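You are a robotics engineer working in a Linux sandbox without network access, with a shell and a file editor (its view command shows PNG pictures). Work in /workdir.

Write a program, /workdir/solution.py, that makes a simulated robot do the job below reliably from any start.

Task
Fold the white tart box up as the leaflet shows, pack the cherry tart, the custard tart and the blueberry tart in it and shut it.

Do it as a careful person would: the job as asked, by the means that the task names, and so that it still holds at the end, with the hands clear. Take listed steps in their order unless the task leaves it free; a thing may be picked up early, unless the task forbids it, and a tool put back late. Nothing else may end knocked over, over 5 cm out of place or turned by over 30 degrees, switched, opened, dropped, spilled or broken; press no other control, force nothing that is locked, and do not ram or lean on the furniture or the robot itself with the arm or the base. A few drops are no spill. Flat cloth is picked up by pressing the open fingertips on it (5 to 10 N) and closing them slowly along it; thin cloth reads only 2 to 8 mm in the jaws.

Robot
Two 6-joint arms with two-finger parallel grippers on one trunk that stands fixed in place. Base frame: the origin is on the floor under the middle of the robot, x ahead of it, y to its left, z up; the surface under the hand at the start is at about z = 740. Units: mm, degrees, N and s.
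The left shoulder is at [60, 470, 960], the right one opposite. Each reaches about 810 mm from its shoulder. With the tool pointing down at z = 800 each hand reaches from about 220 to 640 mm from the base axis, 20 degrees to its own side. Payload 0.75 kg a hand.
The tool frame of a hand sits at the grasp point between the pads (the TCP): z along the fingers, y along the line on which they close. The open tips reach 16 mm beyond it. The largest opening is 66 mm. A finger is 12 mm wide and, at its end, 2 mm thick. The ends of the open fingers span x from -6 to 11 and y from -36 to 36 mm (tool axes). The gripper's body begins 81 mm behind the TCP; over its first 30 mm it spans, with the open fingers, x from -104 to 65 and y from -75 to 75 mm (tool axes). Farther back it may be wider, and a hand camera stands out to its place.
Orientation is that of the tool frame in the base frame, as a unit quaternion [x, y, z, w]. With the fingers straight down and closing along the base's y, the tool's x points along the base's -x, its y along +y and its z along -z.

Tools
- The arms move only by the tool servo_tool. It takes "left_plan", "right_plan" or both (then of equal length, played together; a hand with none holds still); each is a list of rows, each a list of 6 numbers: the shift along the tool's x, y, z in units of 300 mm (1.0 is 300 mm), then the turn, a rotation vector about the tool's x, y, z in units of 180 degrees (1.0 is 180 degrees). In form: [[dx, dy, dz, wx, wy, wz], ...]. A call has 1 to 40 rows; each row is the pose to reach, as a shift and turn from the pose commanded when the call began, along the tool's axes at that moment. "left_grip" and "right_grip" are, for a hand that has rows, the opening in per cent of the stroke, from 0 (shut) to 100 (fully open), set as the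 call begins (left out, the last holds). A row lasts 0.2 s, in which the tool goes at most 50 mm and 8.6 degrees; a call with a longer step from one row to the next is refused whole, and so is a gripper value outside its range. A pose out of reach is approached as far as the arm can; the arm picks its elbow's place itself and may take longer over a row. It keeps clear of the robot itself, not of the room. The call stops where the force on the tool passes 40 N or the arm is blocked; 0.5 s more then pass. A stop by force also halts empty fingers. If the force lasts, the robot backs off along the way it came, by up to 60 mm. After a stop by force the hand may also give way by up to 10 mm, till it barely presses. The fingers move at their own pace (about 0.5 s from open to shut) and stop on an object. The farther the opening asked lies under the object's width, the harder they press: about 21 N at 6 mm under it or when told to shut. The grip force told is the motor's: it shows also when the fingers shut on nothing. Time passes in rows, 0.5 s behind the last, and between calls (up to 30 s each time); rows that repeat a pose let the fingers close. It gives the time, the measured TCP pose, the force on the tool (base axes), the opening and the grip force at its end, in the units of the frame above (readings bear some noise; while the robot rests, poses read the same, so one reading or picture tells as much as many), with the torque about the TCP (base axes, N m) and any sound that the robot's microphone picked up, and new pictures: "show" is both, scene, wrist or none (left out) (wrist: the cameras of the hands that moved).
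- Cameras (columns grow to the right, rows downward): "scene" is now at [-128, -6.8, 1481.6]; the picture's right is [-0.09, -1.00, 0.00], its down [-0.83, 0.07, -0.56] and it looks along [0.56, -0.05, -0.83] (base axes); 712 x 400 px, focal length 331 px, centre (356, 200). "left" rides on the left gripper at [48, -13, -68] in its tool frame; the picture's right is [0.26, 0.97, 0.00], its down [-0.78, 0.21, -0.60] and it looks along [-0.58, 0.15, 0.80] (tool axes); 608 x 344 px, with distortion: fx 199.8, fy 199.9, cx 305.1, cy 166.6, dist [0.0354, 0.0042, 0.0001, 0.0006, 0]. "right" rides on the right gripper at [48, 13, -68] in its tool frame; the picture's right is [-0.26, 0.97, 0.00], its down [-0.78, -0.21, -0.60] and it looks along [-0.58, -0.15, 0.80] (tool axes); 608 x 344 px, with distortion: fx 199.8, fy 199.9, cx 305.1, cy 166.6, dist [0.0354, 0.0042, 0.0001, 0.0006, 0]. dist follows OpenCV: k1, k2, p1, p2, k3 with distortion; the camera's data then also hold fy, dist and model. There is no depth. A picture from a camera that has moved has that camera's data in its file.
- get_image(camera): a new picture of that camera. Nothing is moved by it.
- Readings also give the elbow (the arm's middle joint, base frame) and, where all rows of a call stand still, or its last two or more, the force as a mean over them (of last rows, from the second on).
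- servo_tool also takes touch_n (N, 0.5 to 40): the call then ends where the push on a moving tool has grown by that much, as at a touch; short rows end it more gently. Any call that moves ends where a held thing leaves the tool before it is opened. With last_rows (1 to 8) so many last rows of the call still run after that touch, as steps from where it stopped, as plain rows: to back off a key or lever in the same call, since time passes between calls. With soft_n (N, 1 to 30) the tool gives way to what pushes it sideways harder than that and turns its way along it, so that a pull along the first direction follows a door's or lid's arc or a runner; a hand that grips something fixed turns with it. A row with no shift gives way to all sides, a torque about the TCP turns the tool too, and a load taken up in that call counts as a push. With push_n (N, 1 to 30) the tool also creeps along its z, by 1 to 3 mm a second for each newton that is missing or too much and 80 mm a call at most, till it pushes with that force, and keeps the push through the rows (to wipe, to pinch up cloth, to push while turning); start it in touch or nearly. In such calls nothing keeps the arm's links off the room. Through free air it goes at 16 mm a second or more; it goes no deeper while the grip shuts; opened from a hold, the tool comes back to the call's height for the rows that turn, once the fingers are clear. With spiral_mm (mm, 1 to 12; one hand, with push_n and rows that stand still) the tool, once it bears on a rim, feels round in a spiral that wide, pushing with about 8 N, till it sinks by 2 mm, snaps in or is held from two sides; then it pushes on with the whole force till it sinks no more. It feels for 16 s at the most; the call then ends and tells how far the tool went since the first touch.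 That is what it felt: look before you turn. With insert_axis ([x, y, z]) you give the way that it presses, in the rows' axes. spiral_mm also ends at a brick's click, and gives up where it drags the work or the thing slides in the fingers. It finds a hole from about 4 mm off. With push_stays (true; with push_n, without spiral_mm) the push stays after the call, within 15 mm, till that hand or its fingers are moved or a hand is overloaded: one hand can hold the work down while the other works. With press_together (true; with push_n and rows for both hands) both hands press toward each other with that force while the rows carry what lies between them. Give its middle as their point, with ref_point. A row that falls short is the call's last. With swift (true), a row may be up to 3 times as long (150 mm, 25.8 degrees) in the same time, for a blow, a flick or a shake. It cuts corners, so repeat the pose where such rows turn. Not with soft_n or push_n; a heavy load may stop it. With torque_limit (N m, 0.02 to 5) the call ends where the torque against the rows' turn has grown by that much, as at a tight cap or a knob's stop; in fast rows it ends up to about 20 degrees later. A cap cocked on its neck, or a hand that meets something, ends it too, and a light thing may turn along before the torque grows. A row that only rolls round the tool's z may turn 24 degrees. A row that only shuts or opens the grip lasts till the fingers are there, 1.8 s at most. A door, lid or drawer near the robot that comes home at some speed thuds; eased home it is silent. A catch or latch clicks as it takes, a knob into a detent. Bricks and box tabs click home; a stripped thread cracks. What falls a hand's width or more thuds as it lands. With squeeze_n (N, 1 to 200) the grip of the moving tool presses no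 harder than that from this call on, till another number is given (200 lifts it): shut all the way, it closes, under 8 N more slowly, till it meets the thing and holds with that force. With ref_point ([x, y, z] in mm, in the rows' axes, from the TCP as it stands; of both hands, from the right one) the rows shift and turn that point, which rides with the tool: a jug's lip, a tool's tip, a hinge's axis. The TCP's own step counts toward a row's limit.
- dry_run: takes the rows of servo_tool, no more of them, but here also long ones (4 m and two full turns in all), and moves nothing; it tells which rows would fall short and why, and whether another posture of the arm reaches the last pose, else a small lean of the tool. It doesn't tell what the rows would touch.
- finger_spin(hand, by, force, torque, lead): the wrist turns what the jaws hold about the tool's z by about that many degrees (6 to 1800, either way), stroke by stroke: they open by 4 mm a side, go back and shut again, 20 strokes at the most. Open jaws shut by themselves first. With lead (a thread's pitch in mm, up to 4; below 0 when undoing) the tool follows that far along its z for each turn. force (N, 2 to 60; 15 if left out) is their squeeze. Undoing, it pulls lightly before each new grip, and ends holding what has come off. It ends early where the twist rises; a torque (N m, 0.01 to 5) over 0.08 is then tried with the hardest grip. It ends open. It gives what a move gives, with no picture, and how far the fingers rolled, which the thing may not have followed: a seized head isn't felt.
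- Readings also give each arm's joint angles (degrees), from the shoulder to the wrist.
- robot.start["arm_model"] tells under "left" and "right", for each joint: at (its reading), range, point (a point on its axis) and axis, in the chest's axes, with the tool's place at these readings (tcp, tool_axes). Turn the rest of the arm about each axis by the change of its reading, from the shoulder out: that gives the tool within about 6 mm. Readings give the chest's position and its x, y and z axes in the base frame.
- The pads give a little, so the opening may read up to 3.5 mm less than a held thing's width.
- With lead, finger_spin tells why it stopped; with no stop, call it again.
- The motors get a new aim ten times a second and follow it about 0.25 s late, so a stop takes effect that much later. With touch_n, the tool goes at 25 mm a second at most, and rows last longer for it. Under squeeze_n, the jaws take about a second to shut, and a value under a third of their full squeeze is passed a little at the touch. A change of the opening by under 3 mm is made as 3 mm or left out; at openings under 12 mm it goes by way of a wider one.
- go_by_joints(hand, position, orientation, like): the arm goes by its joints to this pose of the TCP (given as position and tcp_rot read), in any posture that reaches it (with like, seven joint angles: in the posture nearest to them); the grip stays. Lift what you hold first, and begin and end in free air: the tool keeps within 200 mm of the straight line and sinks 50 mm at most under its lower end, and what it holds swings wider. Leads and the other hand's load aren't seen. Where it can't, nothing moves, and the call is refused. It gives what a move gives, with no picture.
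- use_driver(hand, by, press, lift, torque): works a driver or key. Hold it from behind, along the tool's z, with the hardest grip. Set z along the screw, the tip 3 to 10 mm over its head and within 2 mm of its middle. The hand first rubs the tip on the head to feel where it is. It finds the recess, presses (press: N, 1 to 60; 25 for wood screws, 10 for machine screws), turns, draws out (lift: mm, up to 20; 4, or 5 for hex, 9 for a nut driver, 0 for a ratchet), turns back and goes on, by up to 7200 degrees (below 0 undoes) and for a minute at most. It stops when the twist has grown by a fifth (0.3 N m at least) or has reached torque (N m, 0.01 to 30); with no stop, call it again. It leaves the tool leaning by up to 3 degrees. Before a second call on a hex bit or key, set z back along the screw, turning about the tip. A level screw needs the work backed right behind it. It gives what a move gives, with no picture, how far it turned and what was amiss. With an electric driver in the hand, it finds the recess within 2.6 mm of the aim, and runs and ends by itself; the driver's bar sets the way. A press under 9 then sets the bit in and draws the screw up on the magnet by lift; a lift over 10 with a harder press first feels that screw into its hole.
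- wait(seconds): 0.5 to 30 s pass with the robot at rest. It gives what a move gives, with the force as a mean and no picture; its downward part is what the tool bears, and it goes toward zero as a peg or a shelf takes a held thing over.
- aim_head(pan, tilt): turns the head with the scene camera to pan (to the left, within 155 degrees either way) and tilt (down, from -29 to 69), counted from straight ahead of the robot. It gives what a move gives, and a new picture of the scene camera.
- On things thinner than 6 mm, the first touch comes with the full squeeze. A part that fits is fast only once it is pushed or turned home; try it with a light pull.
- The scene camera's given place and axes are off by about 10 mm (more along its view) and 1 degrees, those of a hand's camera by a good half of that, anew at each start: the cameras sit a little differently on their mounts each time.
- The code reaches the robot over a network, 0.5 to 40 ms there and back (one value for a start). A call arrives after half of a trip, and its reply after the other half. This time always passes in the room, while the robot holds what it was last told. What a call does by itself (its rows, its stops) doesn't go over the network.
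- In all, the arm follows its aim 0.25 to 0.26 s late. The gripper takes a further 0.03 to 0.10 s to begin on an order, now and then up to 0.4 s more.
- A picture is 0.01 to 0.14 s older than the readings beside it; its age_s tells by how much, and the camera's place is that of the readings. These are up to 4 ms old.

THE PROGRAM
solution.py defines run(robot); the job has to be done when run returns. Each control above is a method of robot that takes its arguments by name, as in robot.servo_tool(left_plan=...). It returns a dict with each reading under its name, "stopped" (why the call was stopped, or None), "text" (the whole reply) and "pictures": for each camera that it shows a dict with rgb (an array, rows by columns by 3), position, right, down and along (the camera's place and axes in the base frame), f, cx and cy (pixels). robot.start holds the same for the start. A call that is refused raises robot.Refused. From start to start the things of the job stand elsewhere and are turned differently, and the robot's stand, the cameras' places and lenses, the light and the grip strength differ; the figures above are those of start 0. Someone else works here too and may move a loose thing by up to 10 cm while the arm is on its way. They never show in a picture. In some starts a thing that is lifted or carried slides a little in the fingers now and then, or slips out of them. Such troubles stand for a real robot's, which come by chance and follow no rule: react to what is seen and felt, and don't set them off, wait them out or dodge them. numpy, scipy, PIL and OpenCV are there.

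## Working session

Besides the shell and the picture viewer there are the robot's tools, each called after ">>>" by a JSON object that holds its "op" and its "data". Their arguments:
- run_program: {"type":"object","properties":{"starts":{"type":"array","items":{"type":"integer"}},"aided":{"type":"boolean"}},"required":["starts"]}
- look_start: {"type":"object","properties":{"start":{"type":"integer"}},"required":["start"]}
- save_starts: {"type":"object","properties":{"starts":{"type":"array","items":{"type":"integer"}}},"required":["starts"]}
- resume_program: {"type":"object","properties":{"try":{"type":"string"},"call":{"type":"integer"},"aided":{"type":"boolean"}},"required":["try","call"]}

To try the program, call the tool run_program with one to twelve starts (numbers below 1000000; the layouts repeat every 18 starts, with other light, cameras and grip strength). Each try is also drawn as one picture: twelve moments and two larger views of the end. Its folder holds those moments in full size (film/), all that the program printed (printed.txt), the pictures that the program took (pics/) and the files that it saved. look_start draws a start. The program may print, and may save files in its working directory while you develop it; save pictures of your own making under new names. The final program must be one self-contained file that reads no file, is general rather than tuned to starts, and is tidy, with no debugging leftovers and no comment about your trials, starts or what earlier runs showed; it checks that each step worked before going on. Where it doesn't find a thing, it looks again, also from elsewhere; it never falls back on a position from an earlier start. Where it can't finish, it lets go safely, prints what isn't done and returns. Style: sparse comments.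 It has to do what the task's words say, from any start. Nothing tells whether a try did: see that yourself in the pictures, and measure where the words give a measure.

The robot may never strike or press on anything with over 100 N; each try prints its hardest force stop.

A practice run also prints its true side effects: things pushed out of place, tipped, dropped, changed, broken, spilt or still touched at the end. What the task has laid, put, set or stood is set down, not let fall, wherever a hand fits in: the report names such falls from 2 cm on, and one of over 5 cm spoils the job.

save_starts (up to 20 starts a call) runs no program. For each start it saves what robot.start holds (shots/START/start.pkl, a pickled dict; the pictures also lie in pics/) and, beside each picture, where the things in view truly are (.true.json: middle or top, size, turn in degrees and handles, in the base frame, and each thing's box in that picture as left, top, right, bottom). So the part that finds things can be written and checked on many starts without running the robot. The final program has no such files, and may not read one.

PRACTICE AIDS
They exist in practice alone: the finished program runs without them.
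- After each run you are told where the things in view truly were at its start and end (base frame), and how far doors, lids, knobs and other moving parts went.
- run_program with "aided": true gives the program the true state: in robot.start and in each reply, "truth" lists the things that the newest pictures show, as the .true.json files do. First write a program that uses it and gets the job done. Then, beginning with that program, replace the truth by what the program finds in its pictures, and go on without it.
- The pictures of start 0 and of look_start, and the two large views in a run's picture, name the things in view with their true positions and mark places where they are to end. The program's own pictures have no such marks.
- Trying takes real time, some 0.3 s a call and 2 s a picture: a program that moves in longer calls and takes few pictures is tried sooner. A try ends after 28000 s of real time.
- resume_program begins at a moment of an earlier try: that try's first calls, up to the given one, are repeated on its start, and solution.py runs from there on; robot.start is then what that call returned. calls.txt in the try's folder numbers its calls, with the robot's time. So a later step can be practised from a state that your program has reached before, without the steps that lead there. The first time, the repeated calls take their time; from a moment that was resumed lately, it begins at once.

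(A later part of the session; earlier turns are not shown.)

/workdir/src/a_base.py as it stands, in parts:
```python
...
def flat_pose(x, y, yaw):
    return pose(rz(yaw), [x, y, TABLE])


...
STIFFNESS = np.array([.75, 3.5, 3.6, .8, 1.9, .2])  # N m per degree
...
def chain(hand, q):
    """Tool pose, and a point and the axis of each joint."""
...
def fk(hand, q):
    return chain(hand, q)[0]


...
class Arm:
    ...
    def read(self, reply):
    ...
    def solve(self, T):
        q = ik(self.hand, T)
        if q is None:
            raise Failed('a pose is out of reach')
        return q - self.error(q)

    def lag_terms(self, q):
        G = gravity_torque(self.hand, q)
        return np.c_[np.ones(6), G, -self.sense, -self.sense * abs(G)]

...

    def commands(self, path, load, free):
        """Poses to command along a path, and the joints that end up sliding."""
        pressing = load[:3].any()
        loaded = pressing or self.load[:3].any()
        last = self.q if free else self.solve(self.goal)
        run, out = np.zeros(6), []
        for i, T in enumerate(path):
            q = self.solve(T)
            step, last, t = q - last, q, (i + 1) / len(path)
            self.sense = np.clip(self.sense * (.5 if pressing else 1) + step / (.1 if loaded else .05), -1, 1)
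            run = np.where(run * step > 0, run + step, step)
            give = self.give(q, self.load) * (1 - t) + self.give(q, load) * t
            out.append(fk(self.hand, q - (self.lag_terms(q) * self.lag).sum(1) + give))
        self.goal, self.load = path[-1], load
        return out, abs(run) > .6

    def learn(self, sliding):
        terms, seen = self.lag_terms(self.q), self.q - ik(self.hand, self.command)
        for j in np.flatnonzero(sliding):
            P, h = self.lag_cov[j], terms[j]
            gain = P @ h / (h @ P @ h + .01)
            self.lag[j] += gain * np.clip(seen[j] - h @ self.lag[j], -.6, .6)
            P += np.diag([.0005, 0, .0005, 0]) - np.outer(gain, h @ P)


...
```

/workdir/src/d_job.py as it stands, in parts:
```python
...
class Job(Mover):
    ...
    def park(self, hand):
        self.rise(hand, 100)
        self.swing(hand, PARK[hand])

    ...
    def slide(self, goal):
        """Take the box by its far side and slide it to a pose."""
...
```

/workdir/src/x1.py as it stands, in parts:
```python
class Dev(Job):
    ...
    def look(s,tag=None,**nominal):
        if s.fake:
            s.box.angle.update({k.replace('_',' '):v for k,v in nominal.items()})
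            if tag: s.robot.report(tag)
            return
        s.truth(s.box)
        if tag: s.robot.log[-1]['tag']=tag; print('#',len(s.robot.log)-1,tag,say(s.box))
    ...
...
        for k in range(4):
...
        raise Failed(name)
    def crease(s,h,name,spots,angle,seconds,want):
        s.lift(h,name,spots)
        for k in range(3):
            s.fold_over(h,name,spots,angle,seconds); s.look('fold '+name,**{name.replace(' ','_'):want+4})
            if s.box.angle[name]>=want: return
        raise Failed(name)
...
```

```bash
cd /workdir; cat src/dev.py src/x1.py src/s.py; cat work/mk.sh work/fake.py work/tr.py work/zoom.py
```

```text
# ======== development hooks
import pickle, time
np.set_printoptions(precision=1, suppress=True, linewidth=220)
CAL8={'left':[0.92,1.39,-0.8,-3.39,0.55,-0.51, 0,-0.07,-0.03,0.22,0.05,0.32, -2.41,0.33,0.6,-0.31,0.16,0.21],
      'right':[-1.31,1.1,-1.33,2.53,1.46,-1.46, 0,-0.06,0.19,-0.44,0.33,0.22, -3.43,4.5,3.38,0.02,-0.72,-0.36]}
TRUE={'front':'front wall','top':'wall top','inner':'inner wall','back':'back wall','lid':'lid','flap':'lid flap'}
for n_,t_ in (('near','left'),('far','right')):
    TRUE.update({n_+' side':t_+' side',n_+' wing':t_+' lid wing',n_+' front ear':t_+' front ear',n_+' back ear':t_+' back ear'})
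def short(n): return ''.join(w[0] for w in n.split()) if ' ' in n else n[:3]
def true_box(things,box):
    th={t['name']:t for t in things}; src=[];dst=[]
    for n,t in TRUE.items():
        t=th.get('white tart box '+t)
        if t: box.angle[n]=t['now']
    b0=box.base; box.base=np.eye(4); F=box.frames(); box.base=b0
    for n in ('front','back','near side','far side','top','inner','lid','flap'):
        t=th.get('white tart box '+TRUE[n])
        if t and (PANELS[n][0]=='base' or abs(box.angle['back' if n in('lid','flap') else 'front'])<1 and abs(box.angle['lid'])<1):
            src.append(tf(F[n],PANELS[n][1][:3,3])[:2]); dst.append(t['pivot'][:2])
    if 'white tart box' in th: src.append([0,0]); dst.append(th['white tart box']['centre'][:2])
    if len(src)>1:
        s=np.array(src,float)@[1,1j]; d=np.array(dst,float)@[1,1j]; a=np.angle(((d-d.mean())*np.conj(s-s.mean())).sum()); c=d.mean()-s.mean()*np.exp(1j*a)
        box.base=flat_pose(c.real,c.imag,deg(a))
    return th
def say(box): return '(%.1f %.1f %.1f) '%(*box.base[:2,3],yaw_of(box.base))+' '.join('%s=%.0f'%(short(n),a) for n,a in box.angle.items() if abs(a)>.6)
class Spy:
    """wraps the robot: logs all replies"""
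    def __init__(s,robot): s.r=robot; s.start=robot.start; s.log=[dict(robot.start)]; s.Refused=robot.Refused; s.job=None
    def __getattr__(s,name):
        def call(**kw):
            r=getattr(s.r,name)(**kw); e=dict(r); e['call']=name; s.log.append(e)
            if s.job: e['cal']={h:a.cal.copy() for h,a in s.job.arm.items()}; e['goal']={h:a.goal for h,a in s.job.arm.items()}
            n=[l[:170] for l in r.get('text','').split('\n') if not l.startswith(('stops so','clock','left_','right_','chest','head','left joints','right joints','scene','left cam','right cam'))]
            if n and name!='get_image' or r.get('stopped'): print('  NOTE',len(s.log)-1,*[l.split('; the comm')[0].split('(the read')[0] for l in n])
            return r
        return call
    def save(s): pickle.dump(s.log,open('log.pkl','wb'))

class Dev(Job):
    fake=False
    def truth(s,box,cams=('scene',)):
        th={}
        for c in cams: th.update(true_box(s.robot.get_image(camera=c)['truth'],box))
        return th
    def look(s,tag=None,**nominal):
        if s.fake:
            s.box.angle.update({k.replace('_',' '):v for k,v in nominal.items()})
            if tag: s.robot.report(tag)
            return
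        s.truth(s.box)
        if tag: s.robot.log[-1]['tag']=tag; print('#',len(s.robot.log)-1,tag,say(s.box))
    def peek(s,tag):
        if s.fake: return
        b=Box(s.box.base); b.angle=dict(s.box.angle); s.truth(b); s.robot.log[-1]['tag']=tag
        print('   ',len(s.robot.log)-1,tag,say(b),*['%s F%s m%s w%.0f'%(h[0],a.force.round(),s.miss(h).round(),a.width) for h,a in s.arm.items() if tf(a.pose,TIP)[2]<TABLE+110])
    def begin(s):
        for h,a in s.arm.items():
            if s.fake: a.lag*=0; a.lag_cov*=0; a.give=lambda q,l:np.zeros(6); a.learn=lambda x:None
            else: a.cal=np.array(CAL8[h])
            s.anchor(h)
        if not s.fake: s.box=Box(np.eye(4)); s.look('begin')
    def drag(s,goal):
        h='left'; spot=[-113,111,CARD]
        opts=[place(rz(a)@ry(0)@DOWN,spot) for a in (50,230,130,310)]
        for k in range(2):
            B=s.box.base; rel=opts[s.choose(h,[[blend(B@r,goal@r,t) for t in (0,.5,1)] for r in opts],50)]; T=B@rel
            s.hover(h,T,40 if k else 100,grip=50); s.go(h,shift(0,0,6)@T); s.settle(h); s.go(h,T,press=8,rows=3); s.peek('press')
            s.go(h,goal@rel,step=10,turn=3); s.peek('dragged'); s.insist(h); s.peek('insisted')
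            s.arm[h].goal=s.arm[h].pose; s.go(h,shift(0,0,4)@s.arm[h].goal,press=0,rows=1); s.rise(h,40); s.look('drag')
    quiet=False
    def trace(s,h,st,tag):
        if s.fake or s.quiet: return
        arm=s.arm[h]; b=Box(s.box.base); b.angle=dict(s.box.angle); s.truth(b); s.robot.log[-1]['tag']=tag; E=st.frame(); E2=b.base@inv(s.box.base)@E; T=inv(E2)@arm.pose
        print('   ',len(s.robot.log)-1,tag,'out',tf(T,fingertip(st.flip,arm.width))[1:],'in',tf(T,st.at(arm.width))[1:],'roll %.1f w%.1f f%.0f'%(st.roll_of(arm.pose),arm.width,s.reply[h+'_finger_force']),'Fz%.0f'%arm.force[2],'dy%.1f'%tf(inv(E),E2[:3,3])[1],'ang %.0f'%b.angle[st.name if st.name!='top' else 'inner'])
    def lift(s,h,name,spots,reach=None,see=None,angle=53,want=20):
        for k in range(4):
            s.lift_edge(h,name,spots,reach or length_of(name),angle,11+k if s.box.angle[see or name]<3 else 7.5); s.look('lift '+name,**{(see or name).replace(' ','_'):32})
            if s.box.angle[see or name]>want: return
        raise Failed(name)
    def crease(s,h,name,spots,angle,seconds,want):
        s.lift(h,name,spots)
        for k in range(3):
            s.fold_over(h,name,spots,angle,seconds); s.look('fold '+name,**{name.replace(' ','_'):want+4})
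            if s.box.angle[name]>=want: return
        raise Failed(name)
    def sides(s):
        s.crease('left','far side',(-65,-45),141,10,80)
        s.slide(flat_pose(425,35,-76))
        if s.fake: s.box.base=flat_pose(425,35,-76)
        s.look('slid')
        s.crease('left','near side',(65,45,25),141,10,80)
    def ears(s,h,end):
        for n in ('far','near'):
            s.fold_ear(h,n+' '+end+' ear',145,4); s.look(n+' '+end+' ear',**{n+'_'+end+'_ear':85})
def run(robot):
    r=Spy(robot); j=Dev(r); r.job=j
    try: j.begin(); script(j)
    except Failed as e: print('FAILED',e)
    finally: r.save()
def script(s):
    s.crease('left','near side',(65,45,25),141,10,80)
    s.crease('left','far wing',(0,30),154,10,88)
    s.crease('left','near wing',(-30,0),154,10,88)
    s.crease('left','flap',(0,30,-30),118,0,50)
    s.slide(flat_pose(425,35,-76)); s.look('slid'); s.park('left')
    s.lift('right','top',(0,),200-142.3,'inner',40,10)
cd /workdir; cat src/a_base.py src/b_box.py $( [ -f src/c_see.py ] && echo src/c_see.py ) src/d_job.py src/dev.py src/x1.py src/s.py > solution.py
import sys,subprocess
subprocess.run(['bash','work/mk.sh']); exec(open('solution.py').read()); exec(open('work/clear.py').read())
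a=[float(x) for x in sys.argv[1:]] or [425,35,-76]
r=Fake(); j=Dev(r); j.fake=True; j.box=Box(flat_pose(*a)); r.job=j; j.begin(); script(j)
# trace: python3 work/tr.py run hand i0 i1 [x y yaw] [crease]
import sys,glob,pickle
exec(open('src/a_base.py').read()); exec(open('src/b_box.py').read()); exec(open('src/dev.py').read())
d=sorted(glob.glob('runs/*'))[-1] if sys.argv[1]=='-' else glob.glob('runs/%s*'%sys.argv[1])[0]
L=pickle.load(open(d+'/log.pkl','rb')); h=sys.argv[2]; i0,i1=int(sys.argv[3]),int(sys.argv[4]); cr=sys.argv[5].replace('_',' ') if len(sys.argv)>5 else None
box=Box(np.eye(4)); a=Arm(h)
for i,r in enumerate(L[:i1+1]):
    if r.get('truth') and r.get('call','get_image')=='get_image': true_box(r['truth'],box)
    if i<i0 or h+'_position' not in r or r['call']=='get_image': continue
    a.cal=r['cal'][h]; a.read(r); E=box.base if cr is None else box.crease(cr)@shift(0,0,-1.5); T=inv(E)@a.pose; w=a.width
    print(i,r['call'][:5],tf(T,TIP+[0,w/2,0]),tf(T,TIP-[0,w/2,0]),'z',T[:3,2]*100,'F',(E[:3,:3].T@a.force).round(),'w',w,r[h+'_finger_force'],'q',a.q.round())
import sys,pickle,cv2,numpy as np,glob
d=sorted(glob.glob('runs/*'))[-1] if sys.argv[1]=='-' else glob.glob('runs/%s*'%sys.argv[1])[0]
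L=pickle.load(open(d+'/log.pkl','rb')); c=sys.argv[2]; x0,y0,x1,y1=map(int,sys.argv[3].split(',')); sc=float(sys.argv[4])
idx=[int(i) for i in sys.argv[5].split(',')] if len(sys.argv)>5 else [i for i,r in enumerate(L) if 'tag' in r and c in r.get('pictures',{})]
ims=[cv2.resize(L[i]['pictures'][c]['rgb'][y0:y1,x0:x1,::-1],None,fx=sc,fy=sc,interpolation=cv2.INTER_CUBIC if sc>1 else cv2.INTER_AREA) for i in idx]
for i,im in zip(idx,ims): cv2.putText(im,'%d %s'%(i,L[i].get('tag','')),(4,14),0,.5,(0,0,255),1)
n=max(1,int(1300/ims[0].shape[1])); ims+=[ims[0]*0]*(-len(ims)%n)
cv2.imwrite('work/a.png',np.vstack([np.hstack(ims[j:j+n]) for j in range(0,len(ims),n)]))
```

```bash
cd /workdir; cat work/vis1.py; cat work/t2.py; cat work/t3.py; cat work/clear.py; tail -40 runs/035_start8/printed.txt
```

```text
from scipy.optimize import least_squares
from scipy.ndimage import map_coordinates
HALF=[(200,0),(200,27),(203,30),(203,61),(200,64),(200,78.6),(145.7,81.3),(145.7,125.3),(125.5,135.1),(86.3,135.1),(86.3,137.2),(-86.3,137.2),(-86.3,135.1),(-125.5,135.1),(-145.7,125.3),(-145.7,80),(-148.5,80),(-150,87),(-158,99.5),(-174,112),(-197.5,124.7),(-286.5,124.7),(-304,80),(-311,80),(-311,75),(-356,63.5),(-356,0)]
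def outline():
    half=np.array(HALF,float); return np.vstack([half[1:-1],(half*[1,-1])[-2:0:-1]])
def campose(p): 
    u,_,vt=np.linalg.svd(np.c_[p['right'],p['down'],p['along']]); return pose(u@vt,p['position'])
def proj(p,C,P):
    Q=tf(inv(C),P); z=np.maximum(Q[...,2],1e-3); x,y=Q[...,0]/z,Q[...,1]/z
    if 'dist' in p:
        k1,k2,p1,p2,k3=p['dist']; r2=np.minimum(x*x+y*y,25); d=1+r2*(k1+r2*(k2+r2*k3))
        x,y=x*d+2*p1*x*y+p2*(r2+2*x*x),y*d+p1*(r2+2*y*y)+2*p2*x*y
    return np.stack([p['f']*x+p['cx'],p.get('fy',p['f'])*y+p['cy']],-1)-0.5
def samples(poly,ds=4,z=2.8):
    P=[];D=[]
    for a,b in zip(poly,np.roll(poly,-1,0)):
        L=np.linalg.norm(b-a); n=int(L/ds)
        for t in (np.arange(n)+.5)/max(n,1): P.append([*(a+(b-a)*t),z]); D.append([*((b-a)/L),0])
    return np.array(P),np.array(D)
def flatfit(p,C,B,reach=(16,8,4,2)):
    rgb=cv2.GaussianBlur(p['rgb'].astype(np.float32),(0,0),.7)
    ch=rgb[...,0]; blue=(rgb[...,2]-rgb[...,0])/(rgb.sum(2)+10)
    P,D=samples(outline()); N=np.cross(D,[0,0,1])
    for R in reach:
        V=inv(B)@C
        u=proj(p,V,P); t=proj(p,V,P+D*.5)-u; t/=np.linalg.norm(t,axis=1)[:,None]+1e-9; n=t[:,::-1]*[1,-1]
        n*=np.sign(((proj(p,V,P+N*.5)-u)*n).sum(1))[:,None]
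        s=np.arange(-R-2,R+2.01,.5); g=u[:,None]+n[:,None]*s[None,:,None]
        get=lambda im,o=1:map_coordinates(im,[g[...,1],g[...,0]],order=o,mode='constant',cval=0)
        v=get(ch); bl=get(blue)
        gr=(v[:,2:-6]-v[:,6:-2])*((bl[:,8:]>.08)&(bl[:,:-8]<.06)&(v[:,:-8]>90))
        k=gr.argmax(1); i=np.arange(len(k)); good=(gr[i,k]>12)&(k>0)&(k<gr.shape[1]-1)&(tf(inv(V),P)[:,2]>20)
        k=np.clip(k,1,gr.shape[1]-2); a,b,c=gr[i,k-1],gr[i,k],gr[i,k+1]
        off=s[4:-4][k]+.25*(a-c)/np.minimum(a-2*b+c,-1e-6)
        q=(u+n*off[:,None])[good]; nn=n[good]; PP=P[good]
        if good.sum()<10: return B,0,9
        d=lambda x:pose(rz(x[2]/100),[x[0],x[1],0])
        f=lambda x:np.r_[((proj(p,V,tf(d(x),PP))-q)*nn).sum(1),x*.02]
        x=least_squares(f,np.zeros(3),loss='cauchy',f_scale=max(.5,R/5)).x
        e=f(x)[:-3]; B=B@d(x)
    return B,good.sum(),np.median(abs(e))
def handcam(r,h,p,mount): return r['true'][h]@inv(tcp(r,h))@campose(p)@mount
def refit(b,h,B,tag='fit'):
    b.snap(tag,(h,)); p=b.last['pictures'][h]
    B,n,e=flatfit(p,handcam(b.last,h,p,b.arm[h].mount),B); print('  fit',B[:2,3],'%.1f'%deg(np.arctan2(B[1,0],B[0,0])),n,'%.2f'%e); return B
import sys; sys.path.insert(0,'work')
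from vis0 import *
from scipy.sparse import lil_matrix
L=pickle.load(open('runs/005_start8/log.pkl','rb'))
a=np.arctan2(-170-336,385-418); B=pose(rz(a),[397,5.1,740])
fm={}
for h in SIGN:
    ims=np.array([r['pictures'][h]['rgb'].max(2) for r in L[1:] if h in r.get('pictures',{})])
    fm[h]=cv2.dilate((np.percentile(ims,85,axis=0)<85).astype(np.uint8),np.ones((7,7)))>0
out=pickle.load(open('work/fit5.pkl','rb'))
# segments (x0,y0,x1,y1,kind) kind e: edge with outside on right; v: valley; fixed flag
S=[[200,0,200,26,'e'],[202.5,30,202.5,58,'e'],[200,64,200,80,'e'],[199,81,146,81,'e'],[144,86,144,124,'e'],[143,125,126,135,'e'],[123,135,88,135,'e'],[84,137,0,137,'e'],[0,137,-84,137,'e'],
[-88,135,-123,135,'e'],[-126,135,-143,125,'e'],[-144,124,-144,88,'e'],[-149,83,-160,98,'e'],[-161,99,-175,110,'e'],[-176,111,-192,119,'e'],[-198,121,-282,121,'e'],[-286,119,-303,84,'e'],[-313,72,-351,60,'e'],[-353,56,-353,0,'e'],
[88,85,141,85,'v'],[-90,85,-141,85,'v'],[82,29,82,63,'v'],[-80,84,80,84,'c'],[89.1,0,89.1,25,'c'],[-89,0,-89,78,'c'],[-142,0,-142,76,'c'],[-310.4,0,-310.4,70,'c'],[-160,79.4,-300,79.4,'c'],[85.7,90,85.7,132,'c'],[-85.7,90,-85.7,132,'c']]
G=np.array([s[:4] for s in S],float); K=[s[4] for s in S]
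Cs=[o[2] for o in out]
Nn=np.c_[G[:,3]-G[:,1],G[:,0]-G[:,2]]; Nn/=np.linalg.norm(Nn,axis=1)[:,None]
def pts(G,k,t,sg):
    P=G[k,:2]*(1-t[:,None])+G[k,2:]*t[:,None]; P[:,1]*=sg; return tf(B,np.c_[P,np.full(len(P),2.6)])
kk=[];tt=[]
for k,g in enumerate(G):
    n=int(np.hypot(*(g[2:]-g[:2]))/3); kk+=[k]*n; tt+=list((np.arange(n)+.5)/n)
kk=np.array(kk*2);tt=np.array(tt*2);sg=np.repeat([1,-1],len(kk)//2); kind=np.array(K)[kk]
for R in (14,10,6,4,3,2,2):
    obs=[]
    for (i,h,_,_,_),C in zip(out,Cs):
        p=L[i]['pictures'][h]; rgb=cv2.GaussianBlur(p['rgb'].astype(np.float32),(0,0),.7); blue=(rgb[...,2]-rgb[...,0])/(rgb.sum(2)+10)
        P=pts(G,kk,tt,sg); u=proj(p,C,P); t=proj(p,C,pts(G,kk,tt+.01,sg))-u; t/=np.linalg.norm(t,axis=1)[:,None]+1e-9; n=t[:,::-1]*[1,-1]
        uo=proj(p,C,pts(G+np.c_[Nn,Nn],kk,tt,sg))-u; pxmm=(uo*n).sum(1); n*=np.sign(pxmm)[:,None]; pxmm=abs(pxmm)
        s=np.arange(-R-8,R+8.01,.5); g=u[:,None]+n[:,None]*s[None,:,None]
        get=lambda im:map_coordinates(im,[g[...,1],g[...,0]],order=1,mode='constant',cval=0)
        v=get(rgb[...,0]); bl=get(blue); ok=get((~fm[h]).astype(np.float32))>.99
        sh=lambda a,d:a[:,16+d:a.shape[1]-16+d]
        ge=(sh(v,-2)-sh(v,2))*(sh(ok,-4)&sh(ok,4)&(sh(bl,4)>.06)&(sh(bl,-4)<.06))/12
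        from scipy.ndimage import gaussian_filter1d as gf
        v2=gf(v,3,axis=1); okk=sh(ok,-16)&sh(ok,16)&(sh(bl,16)<.04)&(sh(bl,-16)<.04)
        gv=(np.minimum(sh(v2,-12),sh(v2,12))-sh(v2,0))*okk
        gr=np.where((kind=='e')[:,None],ge,np.where((kind=='v')[:,None],gv/15,gv/3*(R<7)))
        k=gr.argmax(1); ii=np.arange(len(k)); good=(gr[ii,k]>1)&(k>0)&(k<gr.shape[1]-1)&(tf(inv(C),P)[:,2]>20)&(pxmm>.25)
        k=np.clip(k,1,gr.shape[1]-2); a_,b,c=gr[ii,k-1],gr[ii,k],gr[ii,k+1]
        off=s[16:-16][k]+.25*(a_-c)/np.minimum(a_-2*b+c,-1e-6)
        obs.append((p,good,(u+n*off[:,None])[good],n[good]))
    free=np.array([k!='c' for k in K])*1.
    def geo(x): d=x[:2*len(G)].reshape(-1,2)*free[:,None]; return G+np.c_[Nn*d[:,:1],Nn*d[:,1:]]
    def f(x):
        G2=geo(x); e=[x[:2*len(G)]*.02]
        for j,(p,good,q,n) in enumerate(obs):
            y=x[2*len(G)+6*j:][:6]
            e.append(((proj(p,Cs[j]@delta(y),pts(G2,kk[good],tt[good],sg[good]))-q)*n).sum(1)*np.where(kind[good]=='c',.5,1)); e.append(y[:3]*.05)
        return np.concatenate(e)
    nx=2*len(G)+6*len(obs); x=np.zeros(nx)
    for it in range(4):
        e=f(x); st=np.r_[np.full(2*len(G),1e-3),np.tile([1e-3]*3+[1e-5]*3,len(obs))]
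        J=np.array([(f(x+np.eye(nx)[j]*st[j])-e)/st[j] for j in range(nx)]).T
        w=1/(1+(e/max(.4,R/5))**2); x-=np.linalg.solve(J.T@(J*w[:,None]),J.T@(w*e))
    G=geo(x); Cs=[C@delta(x[2*len(G)+6*j:][:6]) for j,C in enumerate(Cs)]
    print(R,len(e),np.median(abs(f(x))))
for g,k in zip(G,K): print(k,g,end=';')
acc=0;W=0
out=[(i,h,C,o[1].sum(),0) for (i,h,_,_,_),C,o in zip(out,Cs,obs)]
pickle.dump(out,open('work/fit5b.pkl','wb'))
for i,h,C,_,_ in out:
    im,w=rectify(L[i]['pictures'][h],C,B,fm[h]); acc=acc+im*w[...,None]; W=W+w
im=(acc/(W[...,None]+1e-20)).clip(0,255).astype(np.uint8)[:,:,::-1].copy()
for g in G: cv2.polylines(im,[np.round(((g.reshape(2,2)*[1,-1]+[370,150])*2.5)*16).astype(np.int32)],False,(0,0,255),1,cv2.LINE_AA,4)
cv2.imwrite('work/a.png',im)
import sys; sys.path.insert(0,'work')
from vis0 import *
L=pickle.load(open('runs/005_start8/log.pkl','rb'))
out=pickle.load(open('work/fit5b.pkl','rb'))
np.set_printoptions(precision=2)
for h in SIGN:
    D=[]
    for i,hh,C,n,_ in out:
        if hh!=h: continue
        r=L[i]; T=tcp(r,h); q=ik(h,T); M=inv(T)@campose(r['pictures'][h]); qp=joints(L[i-1],h)
        D.append((i,q,M,C,np.sign(q-qp),n))
    print(h,D[0][2][:3])
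    def grav(q):
        T,P,A=fk(h,q,True); pts=[(P[0]+P[2])/2,(P[2]+P[3])/2,tf(T,[-8,0,-130])]; m=[.8,.8,.9]
        first=[1,2,5]
        return np.array([sum(mm*A[j]@np.cross(p-P[j],[0,0,-9.81]) for p,mm,f in zip(pts,m,first) if j<=f)/1000 for j in range(6)])
    for mode in ('off','off+grav','off+grav+back'):
        def f(x,raw=False):
            e=[]
            for i,q,M,C,sg,n in D:
                dq=x[:6]+('grav' in mode)*x[12:18]*grav(q)+('back' in mode)*x[18:24]*sg
                Tm=fk(h,q+np.radians(dq)); Cm=Tm@M@delta(np.r_[x[6:9],np.radians(x[9:12])])
                Mi=inv(M@delta(np.r_[x[6:9],np.radians(x[9:12])])); Tt=C@Mi
                e.append(np.r_[Tt[:3,3]-Tm[:3,3],3*np.degrees(Rot.from_matrix(C[:3,:3]@Cm[:3,:3].T).as_rotvec())])
            if raw: return np.array(e)
            return np.r_[np.ravel(e),x[:6]/4,x[6:9]/4,x[9:12]/.6,x[12:18]/2,x[18:24]/2]
        x=least_squares(f,np.zeros(24),loss='soft_l1').x
        print(mode,x.reshape(4,6)); e=f(x,True); print(' rms',np.sqrt((e**2).mean(0))/[1,1,1,3,3,3],'med',np.median(abs(e),0)/[1,1,1,3,3,3])
    print(np.c_[[d[0] for d in D],e/[1,1,1,3,3,3],[d[5] for d in D]])
# offline clearance checks with a perfect fake robot
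from scipy.spatial import ConvexHull
def boxv(x,y,z): return np.array([[a,b,c] for a in x for b in y for c in z],float)
def parts(h,w):
    out={}
    for s in (1,-1):
        v=np.vstack([boxv((-2,7),(w/2,w/2+2),[15.5]),boxv((-30,27),(w/2,w/2+26),[-52]),boxv((-30,17),(w/2,w/2+26),[-78])]); out['finger%+d'%s]=v*[1,s,1]
    out['rail']=boxv((-37,17),(-75,75),(-78,-108)); out['body']=boxv((-40,30),(-35,35),(-108,-215))
    y=13*SIGN[h]; out['cam']=boxv((17,65),(y-22,y+22),(-66,-110)); out['lump']=boxv((-118,-37),(-25,25),(-95,-145))
    return out
def edgepts(v,n=6):
    H=ConvexHull(v); E={tuple(sorted((s[i],s[j]))) for s in H.simplices for i in range(3) for j in range(i)}
    return np.vstack([v[a]+(v[b]-v[a])*t for a,b in E for t in np.linspace(0,1,n)])
_c={}
def shape(h,w):
    k=(h,round(w))
    if k not in _c: _c[k]={n:(np.unique(ConvexHull(v).equations.round(6),axis=0),edgepts(v)) for n,v in parts(h,w).items()}
    return _c[k]
def dist(eq,P): return (P@eq[:,:3].T+eq[:,3]).max(1).min()
PP={n:np.vstack([np.c_[a+(b-a)*np.linspace(0,1,int(norm(b-a)/4)+2)[:,None],np.full(int(norm(b-a)/4)+2,1.5)] for a,b in zip(p[2],np.roll(p[2],-1,0))]) for n,p in PANELS.items()}
def armpts(h,T):
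    q=ik(h,T); _,P,_=chain(h,q); return P[2]+(P[3]-P[2])*np.linspace(0,1,10)[:,None]
class Fake:
    class Refused(Exception): pass
    def __init__(s):
        s.T={'left':pose(DOWN,[348,231,1072]),'right':pose(DOWN,[345,-172,995])}; s.w={h:66. for h in SIGN}; s.start=s.reply(); s.job=None; s.worst={}; s.t=0
    def reply(s):
        r={'stopped':None,'text':''}
        for h,T in s.T.items():
            q=ik(h,T); r.update({h+'_position':T[:3,3],h+'_tcp_rot':Rotation.from_matrix(T[:3,:3]).as_quat(),h+'_joint angles':np.insert(q,2,0),h+'_gripper_width':s.w[h],h+'_force':np.zeros(3),h+'_finger_force':0})
        return r
    def note(s,k,v,what):
        if v<s.worst.get(k,(1e9,))[0]: s.worst[k]=(v,what)
    def check(s,h):
        T=s.T[h]; o=OTHER[h]; q=ik(h,T); m=np.minimum(q-Q_MIN,Q_MAX-q); s.note('joint',m.min(),'%s J%d'%(h[0],m.argmin()+1)); s.note('J5',q[4],h[0])
        if abs(q-s.q).max()>25: s.note('jump',-abs(q-s.q).max(),h[0])
        s.q=q; A=shape(h,s.w[h]); Bs=shape(o,s.w[o]); D=inv(T)@s.T[o]; fo=tf(inv(T),armpts(o,s.T[o])); fh=armpts(h,T)
        Po=np.vstack([p for _,p in Bs.values()])
        for n,(eq,p) in A.items():
            s.note('hands',dist(eq,tf(D,Po)),n); s.note('hands',dist(eq,fo)-32,n+'/arm'); W=tf(T,p)
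            s.note('deck',np.maximum(W[:,0]-185,W[:,2]-833).min(),h[0]+' '+n)
            if 'finger' not in n: s.note('table',W[:,2].min()-TABLE,h[0]+' '+n)
        for n,(eq,p) in Bs.items(): s.note('hands',dist(eq,tf(inv(s.T[o]),fh))-32,'arm/'+n)
        if s.job:
            for pn,F in s.job.box.frames().items():
                if pn in s.job.touching or tf(F,PP[pn])[:,2].max()<TABLE+5: continue
                P=tf(inv(T)@F,PP[pn])
                for n,(eq,p) in A.items(): s.note('box',dist(eq,P)-1.5,'%s %s/%s'%(h[0],n,pn))
    def report(s,tag):
        print('%-22s t=%3d'%(tag,s.t),' | '.join('%s %.0f %s'%(k,v,w) for k,(v,w) in s.worst.items() if v<{'joint':12,'J5':20,'hands':40,'deck':25,'table':25,'box':12,'jump':0}[k])); s.worst={}
    def go_by_joints(s,hand,position,orientation,like): s.T[hand]=pose(Rotation.from_quat(orientation).as_matrix(),position); return s.reply()
    def wait(s,seconds): s.t+=seconds; return s.reply()
    def servo_tool(s,**kw):
        for h in SIGN:
            if h+'_plan' in kw:
                if h+'_grip' in kw: s.w[h]=kw[h+"_grip"]*.66+(16 if kw.get("squeeze_n")==11 else 0) if kw[h+'_grip']>0 or 'squeeze_n' not in kw or kw['squeeze_n']>100 else min(s.w[h],6)
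                T0=s.T[h]; s.q=ik(h,T0); s.t+=.5+.2*len(kw[h+'_plan'])
                for row in kw[h+'_plan']:
                    s.T[h]=T0@pose(rotv(np.array(row[3:])*180),np.array(row[:3])*300); s.check(h)
        return s.reply()
# 3 begin (425.0 31.1 -76.2) ns=1 nbe=1 fs=85 ffe=-4 fbe=-4
    21 rolled out [24.6 43.7] in [-7.2  1.6] roll 53.0 w52.8 f10 Fz31 dy-0.9 ang 62
# 27 lift near side (425.3 34.1 -76.3) ns=32 nbe=1 fs=84 ffe=-4 fbe=-4
    44 held out [-6.3  3.9] in [-8.7  1.2] roll 47.7 w3.6 f12 Fz32 dy0.7 ang 138
# 50 fold near side (423.6 35.5 -76.7) ns=82 fs=84 ffe=-4 fbe=-4
    65 rolled out [26.9 34.4] in [2.2 1.6] roll 53.0 w41.1 f10 Fz25 dy-10.4 ang 56
# 72 lift far wing (413.4 34.8 -76.3) ns=82 fs=84 fw=28 ffe=-4 fbe=-4
    91 held out [-17.5   6.4] in [-22.9   0.3] roll 48.5 w8.1 f22 Fz32 dy0.2 ang 158
# 97 fold far wing (412.4 35.0 -76.3) ns=82 fs=84 fw=95 ffe=-4 fbe=-4
    113 rolled out [16.3 38.7] in [-11.5   1.4] roll 53.3 w46.5 f9 Fz28 dy-0.2 ang 65
# 120 lift near wing (412.2 36.0 -76.4) ns=82 nw=34 fs=84 fw=95 ffe=-4 fbe=-4
    138 held out [-18.6   6.9] in [-23.6   1.3] roll 48.6 w7.5 f24 Fz28 dy1.0 ang 156
# 144 fold near wing (409.5 37.5 -76.5) ns=82 nw=93 fs=84 fw=95 ffe=-4 fbe=-4
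  NOTE 153 stopped in row 2 (left hand): the force on the tool passed its limit at 41 N 
FAILED the left hand was stopped (stopped in row 2 (left hand): the force on the tool passed its limit at 41 N (the readings are from after the stop); the commanded pose is now the measured one)
```

View /workdir/start0/pics/000_scene.png

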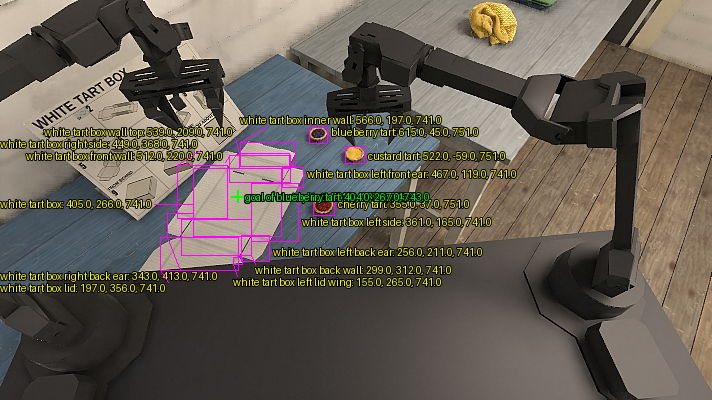

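```bash
cd /workdir; python3 work/tr.py 035 left 144 154 flap; echo; python3 work/tr.py 035 left 50 97 far_wing
```

```text
145 servo [ -57.3 -100.6   89.1] [-117.6 -100.3   89.4] z [ -0.5  20.8 -97.8] F [-1. -1. -3.] w 60.3 0.1 q [ 51.  15. 114.  -2.  61. -21.]
146 servo [-0.3 48.6 88.2] [ -0.1 -11.5  92.8] z [  0.2  -7.6 -99.7] F [ 2. -1. -1.] w 60.3 0.1 q [ 19.   2. 133.   9.  42.  30.]
148 servo [-0.9 50.6  3.2] [-1.1 -9.6  7.1] z [ -0.6  -6.5 -99.8] F [-0. -1.  0.] w 60.3 0.1 q [ 19.  17. 135.  11.  25.  27.]
149 servo [ 0.9 49.1  3.9] [  0.7 -11.    8.2] z [  0.5  -7.  -99.7] F [ 1. -0. -2.] w 60.3 0.0 q [ 19.  17. 135.  11.  25.  27.]
150 servo [-1.3 49.4  3.9] [ -1.5 -10.7   8.2] z [ -0.5  -7.1 -99.7] F [-1.  1.  0.] w 60.3 0.1 q [ 19.  17. 135.  12.  25.  26.]
151 servo [ 0.6 49.   4. ] [  0.5 -11.2   8.3] z [  0.1  -7.2 -99.7] F [-1.  0.  2.] w 60.3 0.0 q [ 19.  17. 135.  11.  25.  26.]
152 servo [-1.  50.1 -2.7] [-1.5 -9.7  1.4] z [ -0.7  -6.8 -99.8] F [-1.  1. 19.] w 60.0 0.1 q [ 19.  18. 135.  12.  24.  25.]
153 servo [-1.2 50.1 -2.4] [-1.6 -9.8  1.2] z [ -0.2  -6.  -99.8] F [-1.  0.  4.] w 60.0 0.0 q [ 19.  18. 135.  10.  24.  27.]

51 servo [ 177.4 -202.6   89.6] [ 177.3 -155.8   89.6] z [ 10.5  -0.1 -99.4] F [ 0. -0. -1.] w 46.8 0.0 q [ 55.  26.  96.   6.  52. 159.]
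52 servo [ 0.7 48.2 89.9] [  0.8 -11.6  94.1] z [  0.3  -7.1 -99.7] F [-2. -2.  1.] w 60.0 0.1 q [ 22.  27.  93.   6.  63. -55.]
54 servo [-1.3 47.4  2.9] [ -1.5 -12.4   7.2] z [  0.2  -7.3 -99.7] F [0. 0. 1.] w 60.0 0.0 q [ 22.  37.  96.   7.  50. -56.]
55 servo [-0.4 48.4  3.3] [ -0.4 -11.4   7.9] z [  0.   -7.7 -99.7] F [-2. -3.  1.] w 60.0 0.1 q [ 22.  37.  95.   7.  51. -56.]
56 servo [-0.7 48.7 -2.7] [ -0.5 -10.2   1.5] z [ -0.4  -7.1 -99.7] F [-2. -2. 21.] w 59.1 0.1 q [ 22.  38.  95.   6.  50. -55.]
57 servo [-0.9 48.9 -3.1] [-0.8 -9.5  0.5] z [ -0.4  -6.1 -99.8] F [-2. -4. 36.] w 58.5 0.0 q [ 22.  38.  95.   6.  49. -55.]
58 servo [-0.9 48.7 -2.6] [ -0.8 -10.6   0.5] z [ -0.4  -5.4 -99.9] F [ 1. -1. 13.] w 59.4 0.0 q [ 22.  37.  96.   6.  49. -55.]
59 servo [-0.8 47.5 -2.4] [-0.9 -9.1  0.3] z [  0.1  -4.7 -99.9] F [ 2.  6. 16.] w 56.7 9.0 q [ 22.  37.  96.   6.  48. -55.]
60 servo [-0.9 45.6 -1.7] [ -0.9 -11.1   0.4] z [  0.1  -3.7 -99.9] F [ 3.  8. 17.] w 56.7 8.8 q [ 22.  37.  97.   5.  47. -54.]
61 servo [-1.1 39.6 17.7] [ -0.9 -12.6   0.7] z [  0.1  31.  -95.1] F [ 2.  8. 17.] w 54.9 8.9 q [ 29.  29. 113. -24.  27. -22.]
62 servo [-0.8 30.  30.8] [-0.8 -9.3  1.1] z [ -0.2  60.4 -79.7] F [ 1.  9. 23.] w 49.2 8.2 q [ 37.  29. 123. -81.  28.  39.]
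63 servo [-2.3 16.9 34.4] [-2.4 -7.9  1.6] z [ -0.6  79.7 -60.3] F [ 0.  9. 23.] w 41.1 9.7 q [  44.   34.  128. -104.   45.   68.]
64 wait [-2.5 16.6 34.4] [-2.6 -8.2  1.6] z [ -0.7  79.8 -60.2] F [ 2. 10. 25.] w 41.1 9.7 q [  44.   34.  128. -104.   45.   68.]
66 servo [ 0.2 30.6 39. ] [-0.5  1.1  0.8] z [  1.5  79.1 -61.1] F [ 1. -1.  8.] w 48.3 0.0 q [  43.   33.  128. -104.   44.   67.]
67 servo [ 0.7 35.6 46. ] [-0.4  0.8  0.9] z [  1.3  79.2 -61.1] F [-0. -0.  8.] w 57.0 0.0 q [  43.   32.  128. -103.   44.   66.]
68 servo [ 0.8 40.3 52.3] [-0.3  0.8  1. ] z [  1.6  79.2 -61. ] F [-0. -1.  9.] w 64.8 0.1 q [  43.   32.  128. -103.   43.   66.]
69 servo [ 0.4 66.3  3.3] [-1.1  0.7  0.2] z [ -0.2   4.8 -99.9] F [-1. -1. 16.] w 65.7 0.1 q [ 23.  35. 100.   1.  42. -50.]
70 servo [ 0.6 67.6 12.1] [-0.6  1.7  9. ] z [  0.3   4.8 -99.9] F [ 2.  2. -1.] w 66.0 0.1 q [ 23.  34. 100.   1.  43. -51.]
71 servo [ 0.8 68.3 78.2] [-0.8  2.3 77.9] z [   0.4    0.4 -100. ] F [-1. -0. -2.] w 66.0 0.1 q [ 22.  27.  96.   3.  56. -53.]
73 servo [-0.3 69.2 91. ] [-0.6  3.2 91.2] z [   0.2   -0.3 -100. ] F [ 1.  0. -3.] w 66.0 0.1 q [ 22.  26.  95.   4.  58. -53.]
74 servo [ 1.6 46.  90.7] [  1.1 -20.   92. ] z [   0.3   -2.  -100. ] F [ 2.  2. -0.] w 66.0 0.1 q [ 24.  23.  99.   4.  58. -52.]
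76 servo [ 1.4 45.   6.3] [  1.2 -21.    7.7] z [   0.6   -2.  -100. ] F [1. 1. 1.] w 66.0 0.0 q [ 24.  33. 102.   5.  45. -52.]
77 servo [ 0.2 43.6  6.2] [  0.2 -22.4   7.9] z [   0.1   -2.7 -100. ] F [-2. -2.  1.] w 66.0 0.1 q [ 24.  33. 102.   5.  45. -52.]
78 servo [ 0.7 46.7  7.2] [  1.1 -19.3   8.3] z [   0.1   -1.6 -100. ] F [-1. -2.  0.] w 66.0 0.1 q [ 24.  33. 102.   4.  45. -51.]
79 servo [ 0.5 46.2  6.8] [  0.3 -19.8   7.9] z [   0.4   -1.7 -100. ] F [ 2.  2. -2.] w 66.0 0.1 q [ 24.  33. 102.   4.  45. -52.]
80 servo [-1.5 43.9 -1.7] [ -1.9 -22.1  -0. ] z [  -0.5   -2.5 -100. ] F [ 0.  0. 21.] w 66.0 0.2 q [ 24.  34. 102.   4.  45. -52.]
81 servo [-1.4 39.3 -1.6] [ -1.9 -21.9  -0.2] z [   0.5   -2.3 -100. ] F [ 1.  7. 28.] w 61.2 7.3 q [ 24.  34. 103.   5.  44. -53.]
82 servo [-2.1 33.5 -1.1] [ -1.9 -22.3  -0.1] z [   0.3   -1.9 -100. ] F [-0.  4. 17.] w 55.8 4.9 q [ 24.  33. 104.   5.  43. -51.]
83 servo [-1.9 27.7 -1.1] [ -1.8 -22.1   0.1] z [   0.1   -2.3 -100. ] F [ 3.  8. 17.] w 49.8 3.3 q [ 24.  33. 104.   5.  43. -51.]
84 servo [-2.1 22.3 -0.7] [ -2.  -22.1   0.2] z [   0.2   -2.  -100. ] F [ 1.  5. 18.] w 44.4 4.5 q [ 25.  33. 105.   5.  43. -51.]
85 servo [-1.8 15.7 -0.8] [ -1.7 -22.1  -0. ] z [   0.2   -2.  -100. ] F [ 3.  6. 16.] w 37.8 2.4 q [ 25.  33. 105.   5.  42. -51.]
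86 servo [-1.9  8.8 -0.8] [ -1.9 -22.1  -0.1] z [   0.2   -2.3 -100. ] F [ 3.  6. 17.] w 30.9 1.1 q [ 25.  32. 106.   5.  42. -51.]
87 servo [-1.4 -3.7 21.6] [ -1.2 -23.    0.6] z [  0.3  73.7 -67.5] F [-1. -4. 30.] w 28.5 0.1 q [ 46.  31. 131. -99.  41.  67.]
88 servo [ -1.4 -12.3  12.3] [ -1.4 -23.    0.6] z [  0.3  73.8 -67.4] F [ 2. -0. 25.] w 15.9 0.2 q [ 47.  32. 131. -99.  41.  68.]
89 servo [ -1.3 -17.3   6.4] [ -1.4 -22.7   0.4] z [ -0.2  74.6 -66.5] F [-0. -2. 30.] w 8.1 21.8 q [ 48.  33. 131. -99.  42.  69.]
90 wait [ -1.2 -17.3   6.4] [ -1.3 -22.7   0.3] z [  0.   74.9 -66.3] F [ 1. -2. 32.] w 8.1 21.5 q [  48.   33.  131. -100.   42.   69.]
92 servo [ -1.  -14.5  10. ] [ -1.1 -23.2   0.5] z [ -0.1  73.9 -67.4] F [-1.  1. 17.] w 12.9 0.0 q [ 47.  32. 131. -99.  41.  68.]
93 servo [-1.5  6.  13.2] [ -1.5 -22.2   0.7] z [  0.4  40.5 -91.4] F [ 0.  1. 12.] w 30.9 0.1 q [ 35.  26. 122. -47.  23.   6.]
94 servo [-1.  18.7 -0.4] [ -1.2 -23.   -0.2] z [  -0.1   -0.5 -100. ] F [-1. -1. 32.] w 41.7 0.0 q [ 25.  32. 106.   4.  42. -50.]
95 servo [ 0.1 20.2  7.6] [  0.2 -21.5   7.6] z [   0.6    0.1 -100. ] F [ 0.  1. -2.] w 41.7 0.0 q [ 25.  31. 106.   4.  42. -50.]
96 servo [-1.6 35.3 76.7] [ -1.6 -22.6  76.9] z [   0.    -0.4 -100. ] F [ 0. -0. -2.] w 57.9 0.2 q [ 24.  24. 102.   4.  54. -51.]
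```

```bash
cd /workdir; python3 - <<'E'
import re
s=open('src/a_base.py').read()
old=s[s.index("    def commands(self, path, load, free):"):s.index("    def learn(self, sliding):")]
new='''    def downward(self, q, strain):
        """The downward force that a strain of the joints amounts to."""
        T, P, A = chain(self.hand, q)
        J = np.r_[np.cross(A, T[:3, 3] - P).T / 1000, A.T * .1]
        return -np.linalg.solve(J @ J.T + np.eye(6) * 1e-4, J @ (strain * STIFFNESS))[2]

    def commands(self, path, load, free):
        """Poses to command along a path, and the joints that end up sliding."""
        pressing = load[:3].any()
        loaded = pressing or self.load[:3].any()
        last = self.q if free else self.solve(self.goal)
        run, out = np.zeros(6), []
        for i, T in enumerate(path):
            q = self.solve(T)
            step, last, t = q - last, q, (i + 1) / len(path)
            self.sense = np.clip(self.sense * (.5 if pressing else 1) + step / (.1 if loaded else .05), -1, 1)
            run = np.where(run * step > 0, run + step, step)
            lag = self.lag_terms(q) * self.lag
            give = self.give(q, self.load) * (1 - t) + self.give(q, load) * t
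            if pressing:
                # What is added against friction must neither lift the hand off nor trip the force stop.
                press, added = self.downward(q, give), -self.downward(q, lag[:, 2:].sum(1))
                excess = added - np.clip(added, -.15 * press, max(0, min(.25 * press, 27 - press)))
                give += self.give(q, np.r_[0, 0, excess, load[3:]])
            out.append(fk(self.hand, q - lag.sum(1) + give))
        self.goal, self.load = path[-1], load
        return out, abs(run) > .6

'''
s=s.replace(old,new)
open('src/a_base.py','w').write(s)
E
cat > src/s.py <<'E'
def script(s):
    s.crease('left','flap',(0,30,-30),118,0,50)
    s.slide(flat_pose(425,35,-76)); s.look('slid'); s.park('left')
    s.lift('right','top',(0,),200-142.3,'inner',40,10)
E
bash work/mk.sh
```

```text
(no output)
```

>>> {"op": "resume_program", "data": {"try": "035_start8", "call": 242, "aided": true}}

```text
start 8: the program ran to its end; ended at 400 s after 68 calls; force stops 1, the hardest at 47 N; side effects: tart box flap is still touched; picture: runs/036_start8/film.png
truly, at the start (base frame, mm): white tart box middle [397.0, 5.0, 741.0], turned -4.0 degrees; cherry tart middle [278.0, -252.0, 751.0], turned 103.0 degrees; white tart box inside top [397.0, 6.0, 743.0], turned -4.0 degrees; custard tart middle [487.0, -296.0, 751.0], turned 114.0 degrees; blueberry tart middle [589.0, -265.0, 751.0], turned 117.0 degrees; white tart box left side middle [286.0, 12.0, 741.0], turned to -0.0 degrees (shut 90.0, open 0.0); white tart box left back ear middle [294.0, 127.0, 741.0], turned to 0.0 degrees (shut 90.0, open 0.0); white tart box left front ear middle [279.0, -103.0, 741.0], turned to -0.0 degrees (shut 90.0, open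 0.0); white tart box back wall middle [404.0, 120.0, 741.0], turned to -0.0 degrees (shut 90.0, open 0.0); white tart box inner wall middle [385.0, -170.0, 741.0], turned to -0.0 degrees (shut 90.0, open 0.0); white tart box front wall middle [389.0, -111.0, 741.0], turned to -0.0 degrees (shut 90.0, open 0.0); white tart box wall top middle [387.0, -141.0, 741.0], turned to -0.0 degrees (shut 90.0, open 0.0); white tart box left lid wing middle [312.0, 240.0, 741.0], turned to 0.0 degrees (shut 90.0, open 0.0); white tart box right side middle [507.0, -3.0, 741.0], turned to -0.0 degrees (shut 90.0, open 0.0); white tart box lid middle [411.0, 230.0, 741.0], turned to 0.0 degrees (shut 90.0, open 0.0); white tart box right back ear middle [514.0, 112.0, 741.0], turned to 0.0 degrees (shut 90.0, open 0.0)
truly, at the end (base frame, mm): white tart box middle [407.0, 40.0, 742.0], turned 14.0 degrees; cherry tart middle [278.0, -252.0, 751.0], turned 103.0 degrees; white tart box inside top [407.0, 42.0, 743.0], turned 14.0 degrees; custard tart middle [487.0, -296.0, 751.0], turned 114.0 degrees; blueberry tart middle [589.0, -265.0, 751.0], turned 117.0 degrees; white tart box lid flap middle [335.0, 338.0, 763.0], turned to 101.6 degrees (shut 90.0, open 0.0); white tart box lid middle [354.0, 260.0, 742.0], turned to 0.1 degrees (shut 90.0, open 0.0); white tart box left lid wing middle [277.0, 245.0, 762.0], turned to 93.4 degrees (shut 90.0, open 0.0); white tart box right lid wing middle [429.0, 282.0, 762.0], turned to 94.7 degrees (shut 90.0, open 0.0); white tart box back wall middle [380.0, 153.0, 742.0], turned to -0.0 degrees (shut 90.0, open 0.0); white tart box left back ear middle [295.0, 132.0, 768.0], turned to 0.1 degrees (shut 90.0, open 0.0); white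 tart box right back ear middle [466.0, 173.0, 768.0], turned to -4.3 degrees (shut 90.0, open 0.0); white tart box left side middle [322.0, 20.0, 768.0], turned to 81.5 degrees (shut 90.0, open 0.0); white tart box right side middle [491.0, 61.0, 768.0], turned to 84.3 degrees (shut 90.0, open 0.0); white tart box left front ear middle [349.0, -92.0, 768.0], turned to -0.2 degrees (shut 90.0, open 0.0); white tart box inner wall middle [448.0, -130.0, 742.0], turned to -0.1 degrees (shut 90.0, open 0.0)
truly, parts that move: white tart box left side turns from 90 (shut) to 0 (open) degrees: -0 at the start, -0 to 138.2 on the way, 81.5 at the end; white tart box left back ear turns from 90 (shut) to 0 (open) degrees: 0 at the start, -7.4 to 0.8 on the way, 0.1 at the end; white tart box left front ear turns from 90 (shut) to 0 (open) degrees: -0 at the start, -7.4 to -0 on the way, -0.2 at the end; white tart box back wall turns from 90 (shut) to 0 (open) degrees: -0 at the start, -0.1 to 0.2 on the way, -0 at the end; white tart box inner wall turns from 90 (shut) to 0 (open) degrees: -0 at the start, -0.1 to -0 on the way, -0.1 at the end; white tart box front wall turns from 90 (shut) to 0 (open) degrees: -0 at the start, -0 to 0.4 on the way, 0.1 at the end; white tart box wall top turns from 90 (shut) to 0 (open) degrees: -0 at the start, -0.1 to -0 on the way, -0.1 at the end; white tart box left lid wing turns from 90 (shut) to 0 (open) degrees: 0 at the start, 0 to 156.4 on the way, 93.4 at the end
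# 3 begin (409.5 37.5 -76.5) ns=82 nw=93 fs=84 fw=95 fbe=-4
    18 rolled out [25.3 11.9] in [-8.9  0.5] roll 18.4 w36.0 f0 Fz18 dy1.1 ang 3
# 26 lift flap (408.7 38.5 -76.4) fla=3 ns=82 nw=93 fs=84 fw=95 fbe=-4
    44 rolled out [18.9 37.5] in [-7.8  1. ] roll 53.9 w45.3 f9 Fz24 dy-0.1 ang 68
# 51 lift flap (408.1 38.8 -76.3) fla=36 ns=82 nw=93 fs=84 fw=95 fbe=-4
    67 held out [-0.4  1.4] in [-2.3  0.5] roll 25.7 w2.1 f14 Fz29 dy0.3 ang 116
  NOTE 68 stopped in row 2 (left hand): the force on the tool passed its limit at 47 N 
FAILED the left hand was stopped (stopped in row 2 (left hand): the force on the tool passed its limit at 47 N (the readings are from after the stop); the commanded pose is now the measured one)
```

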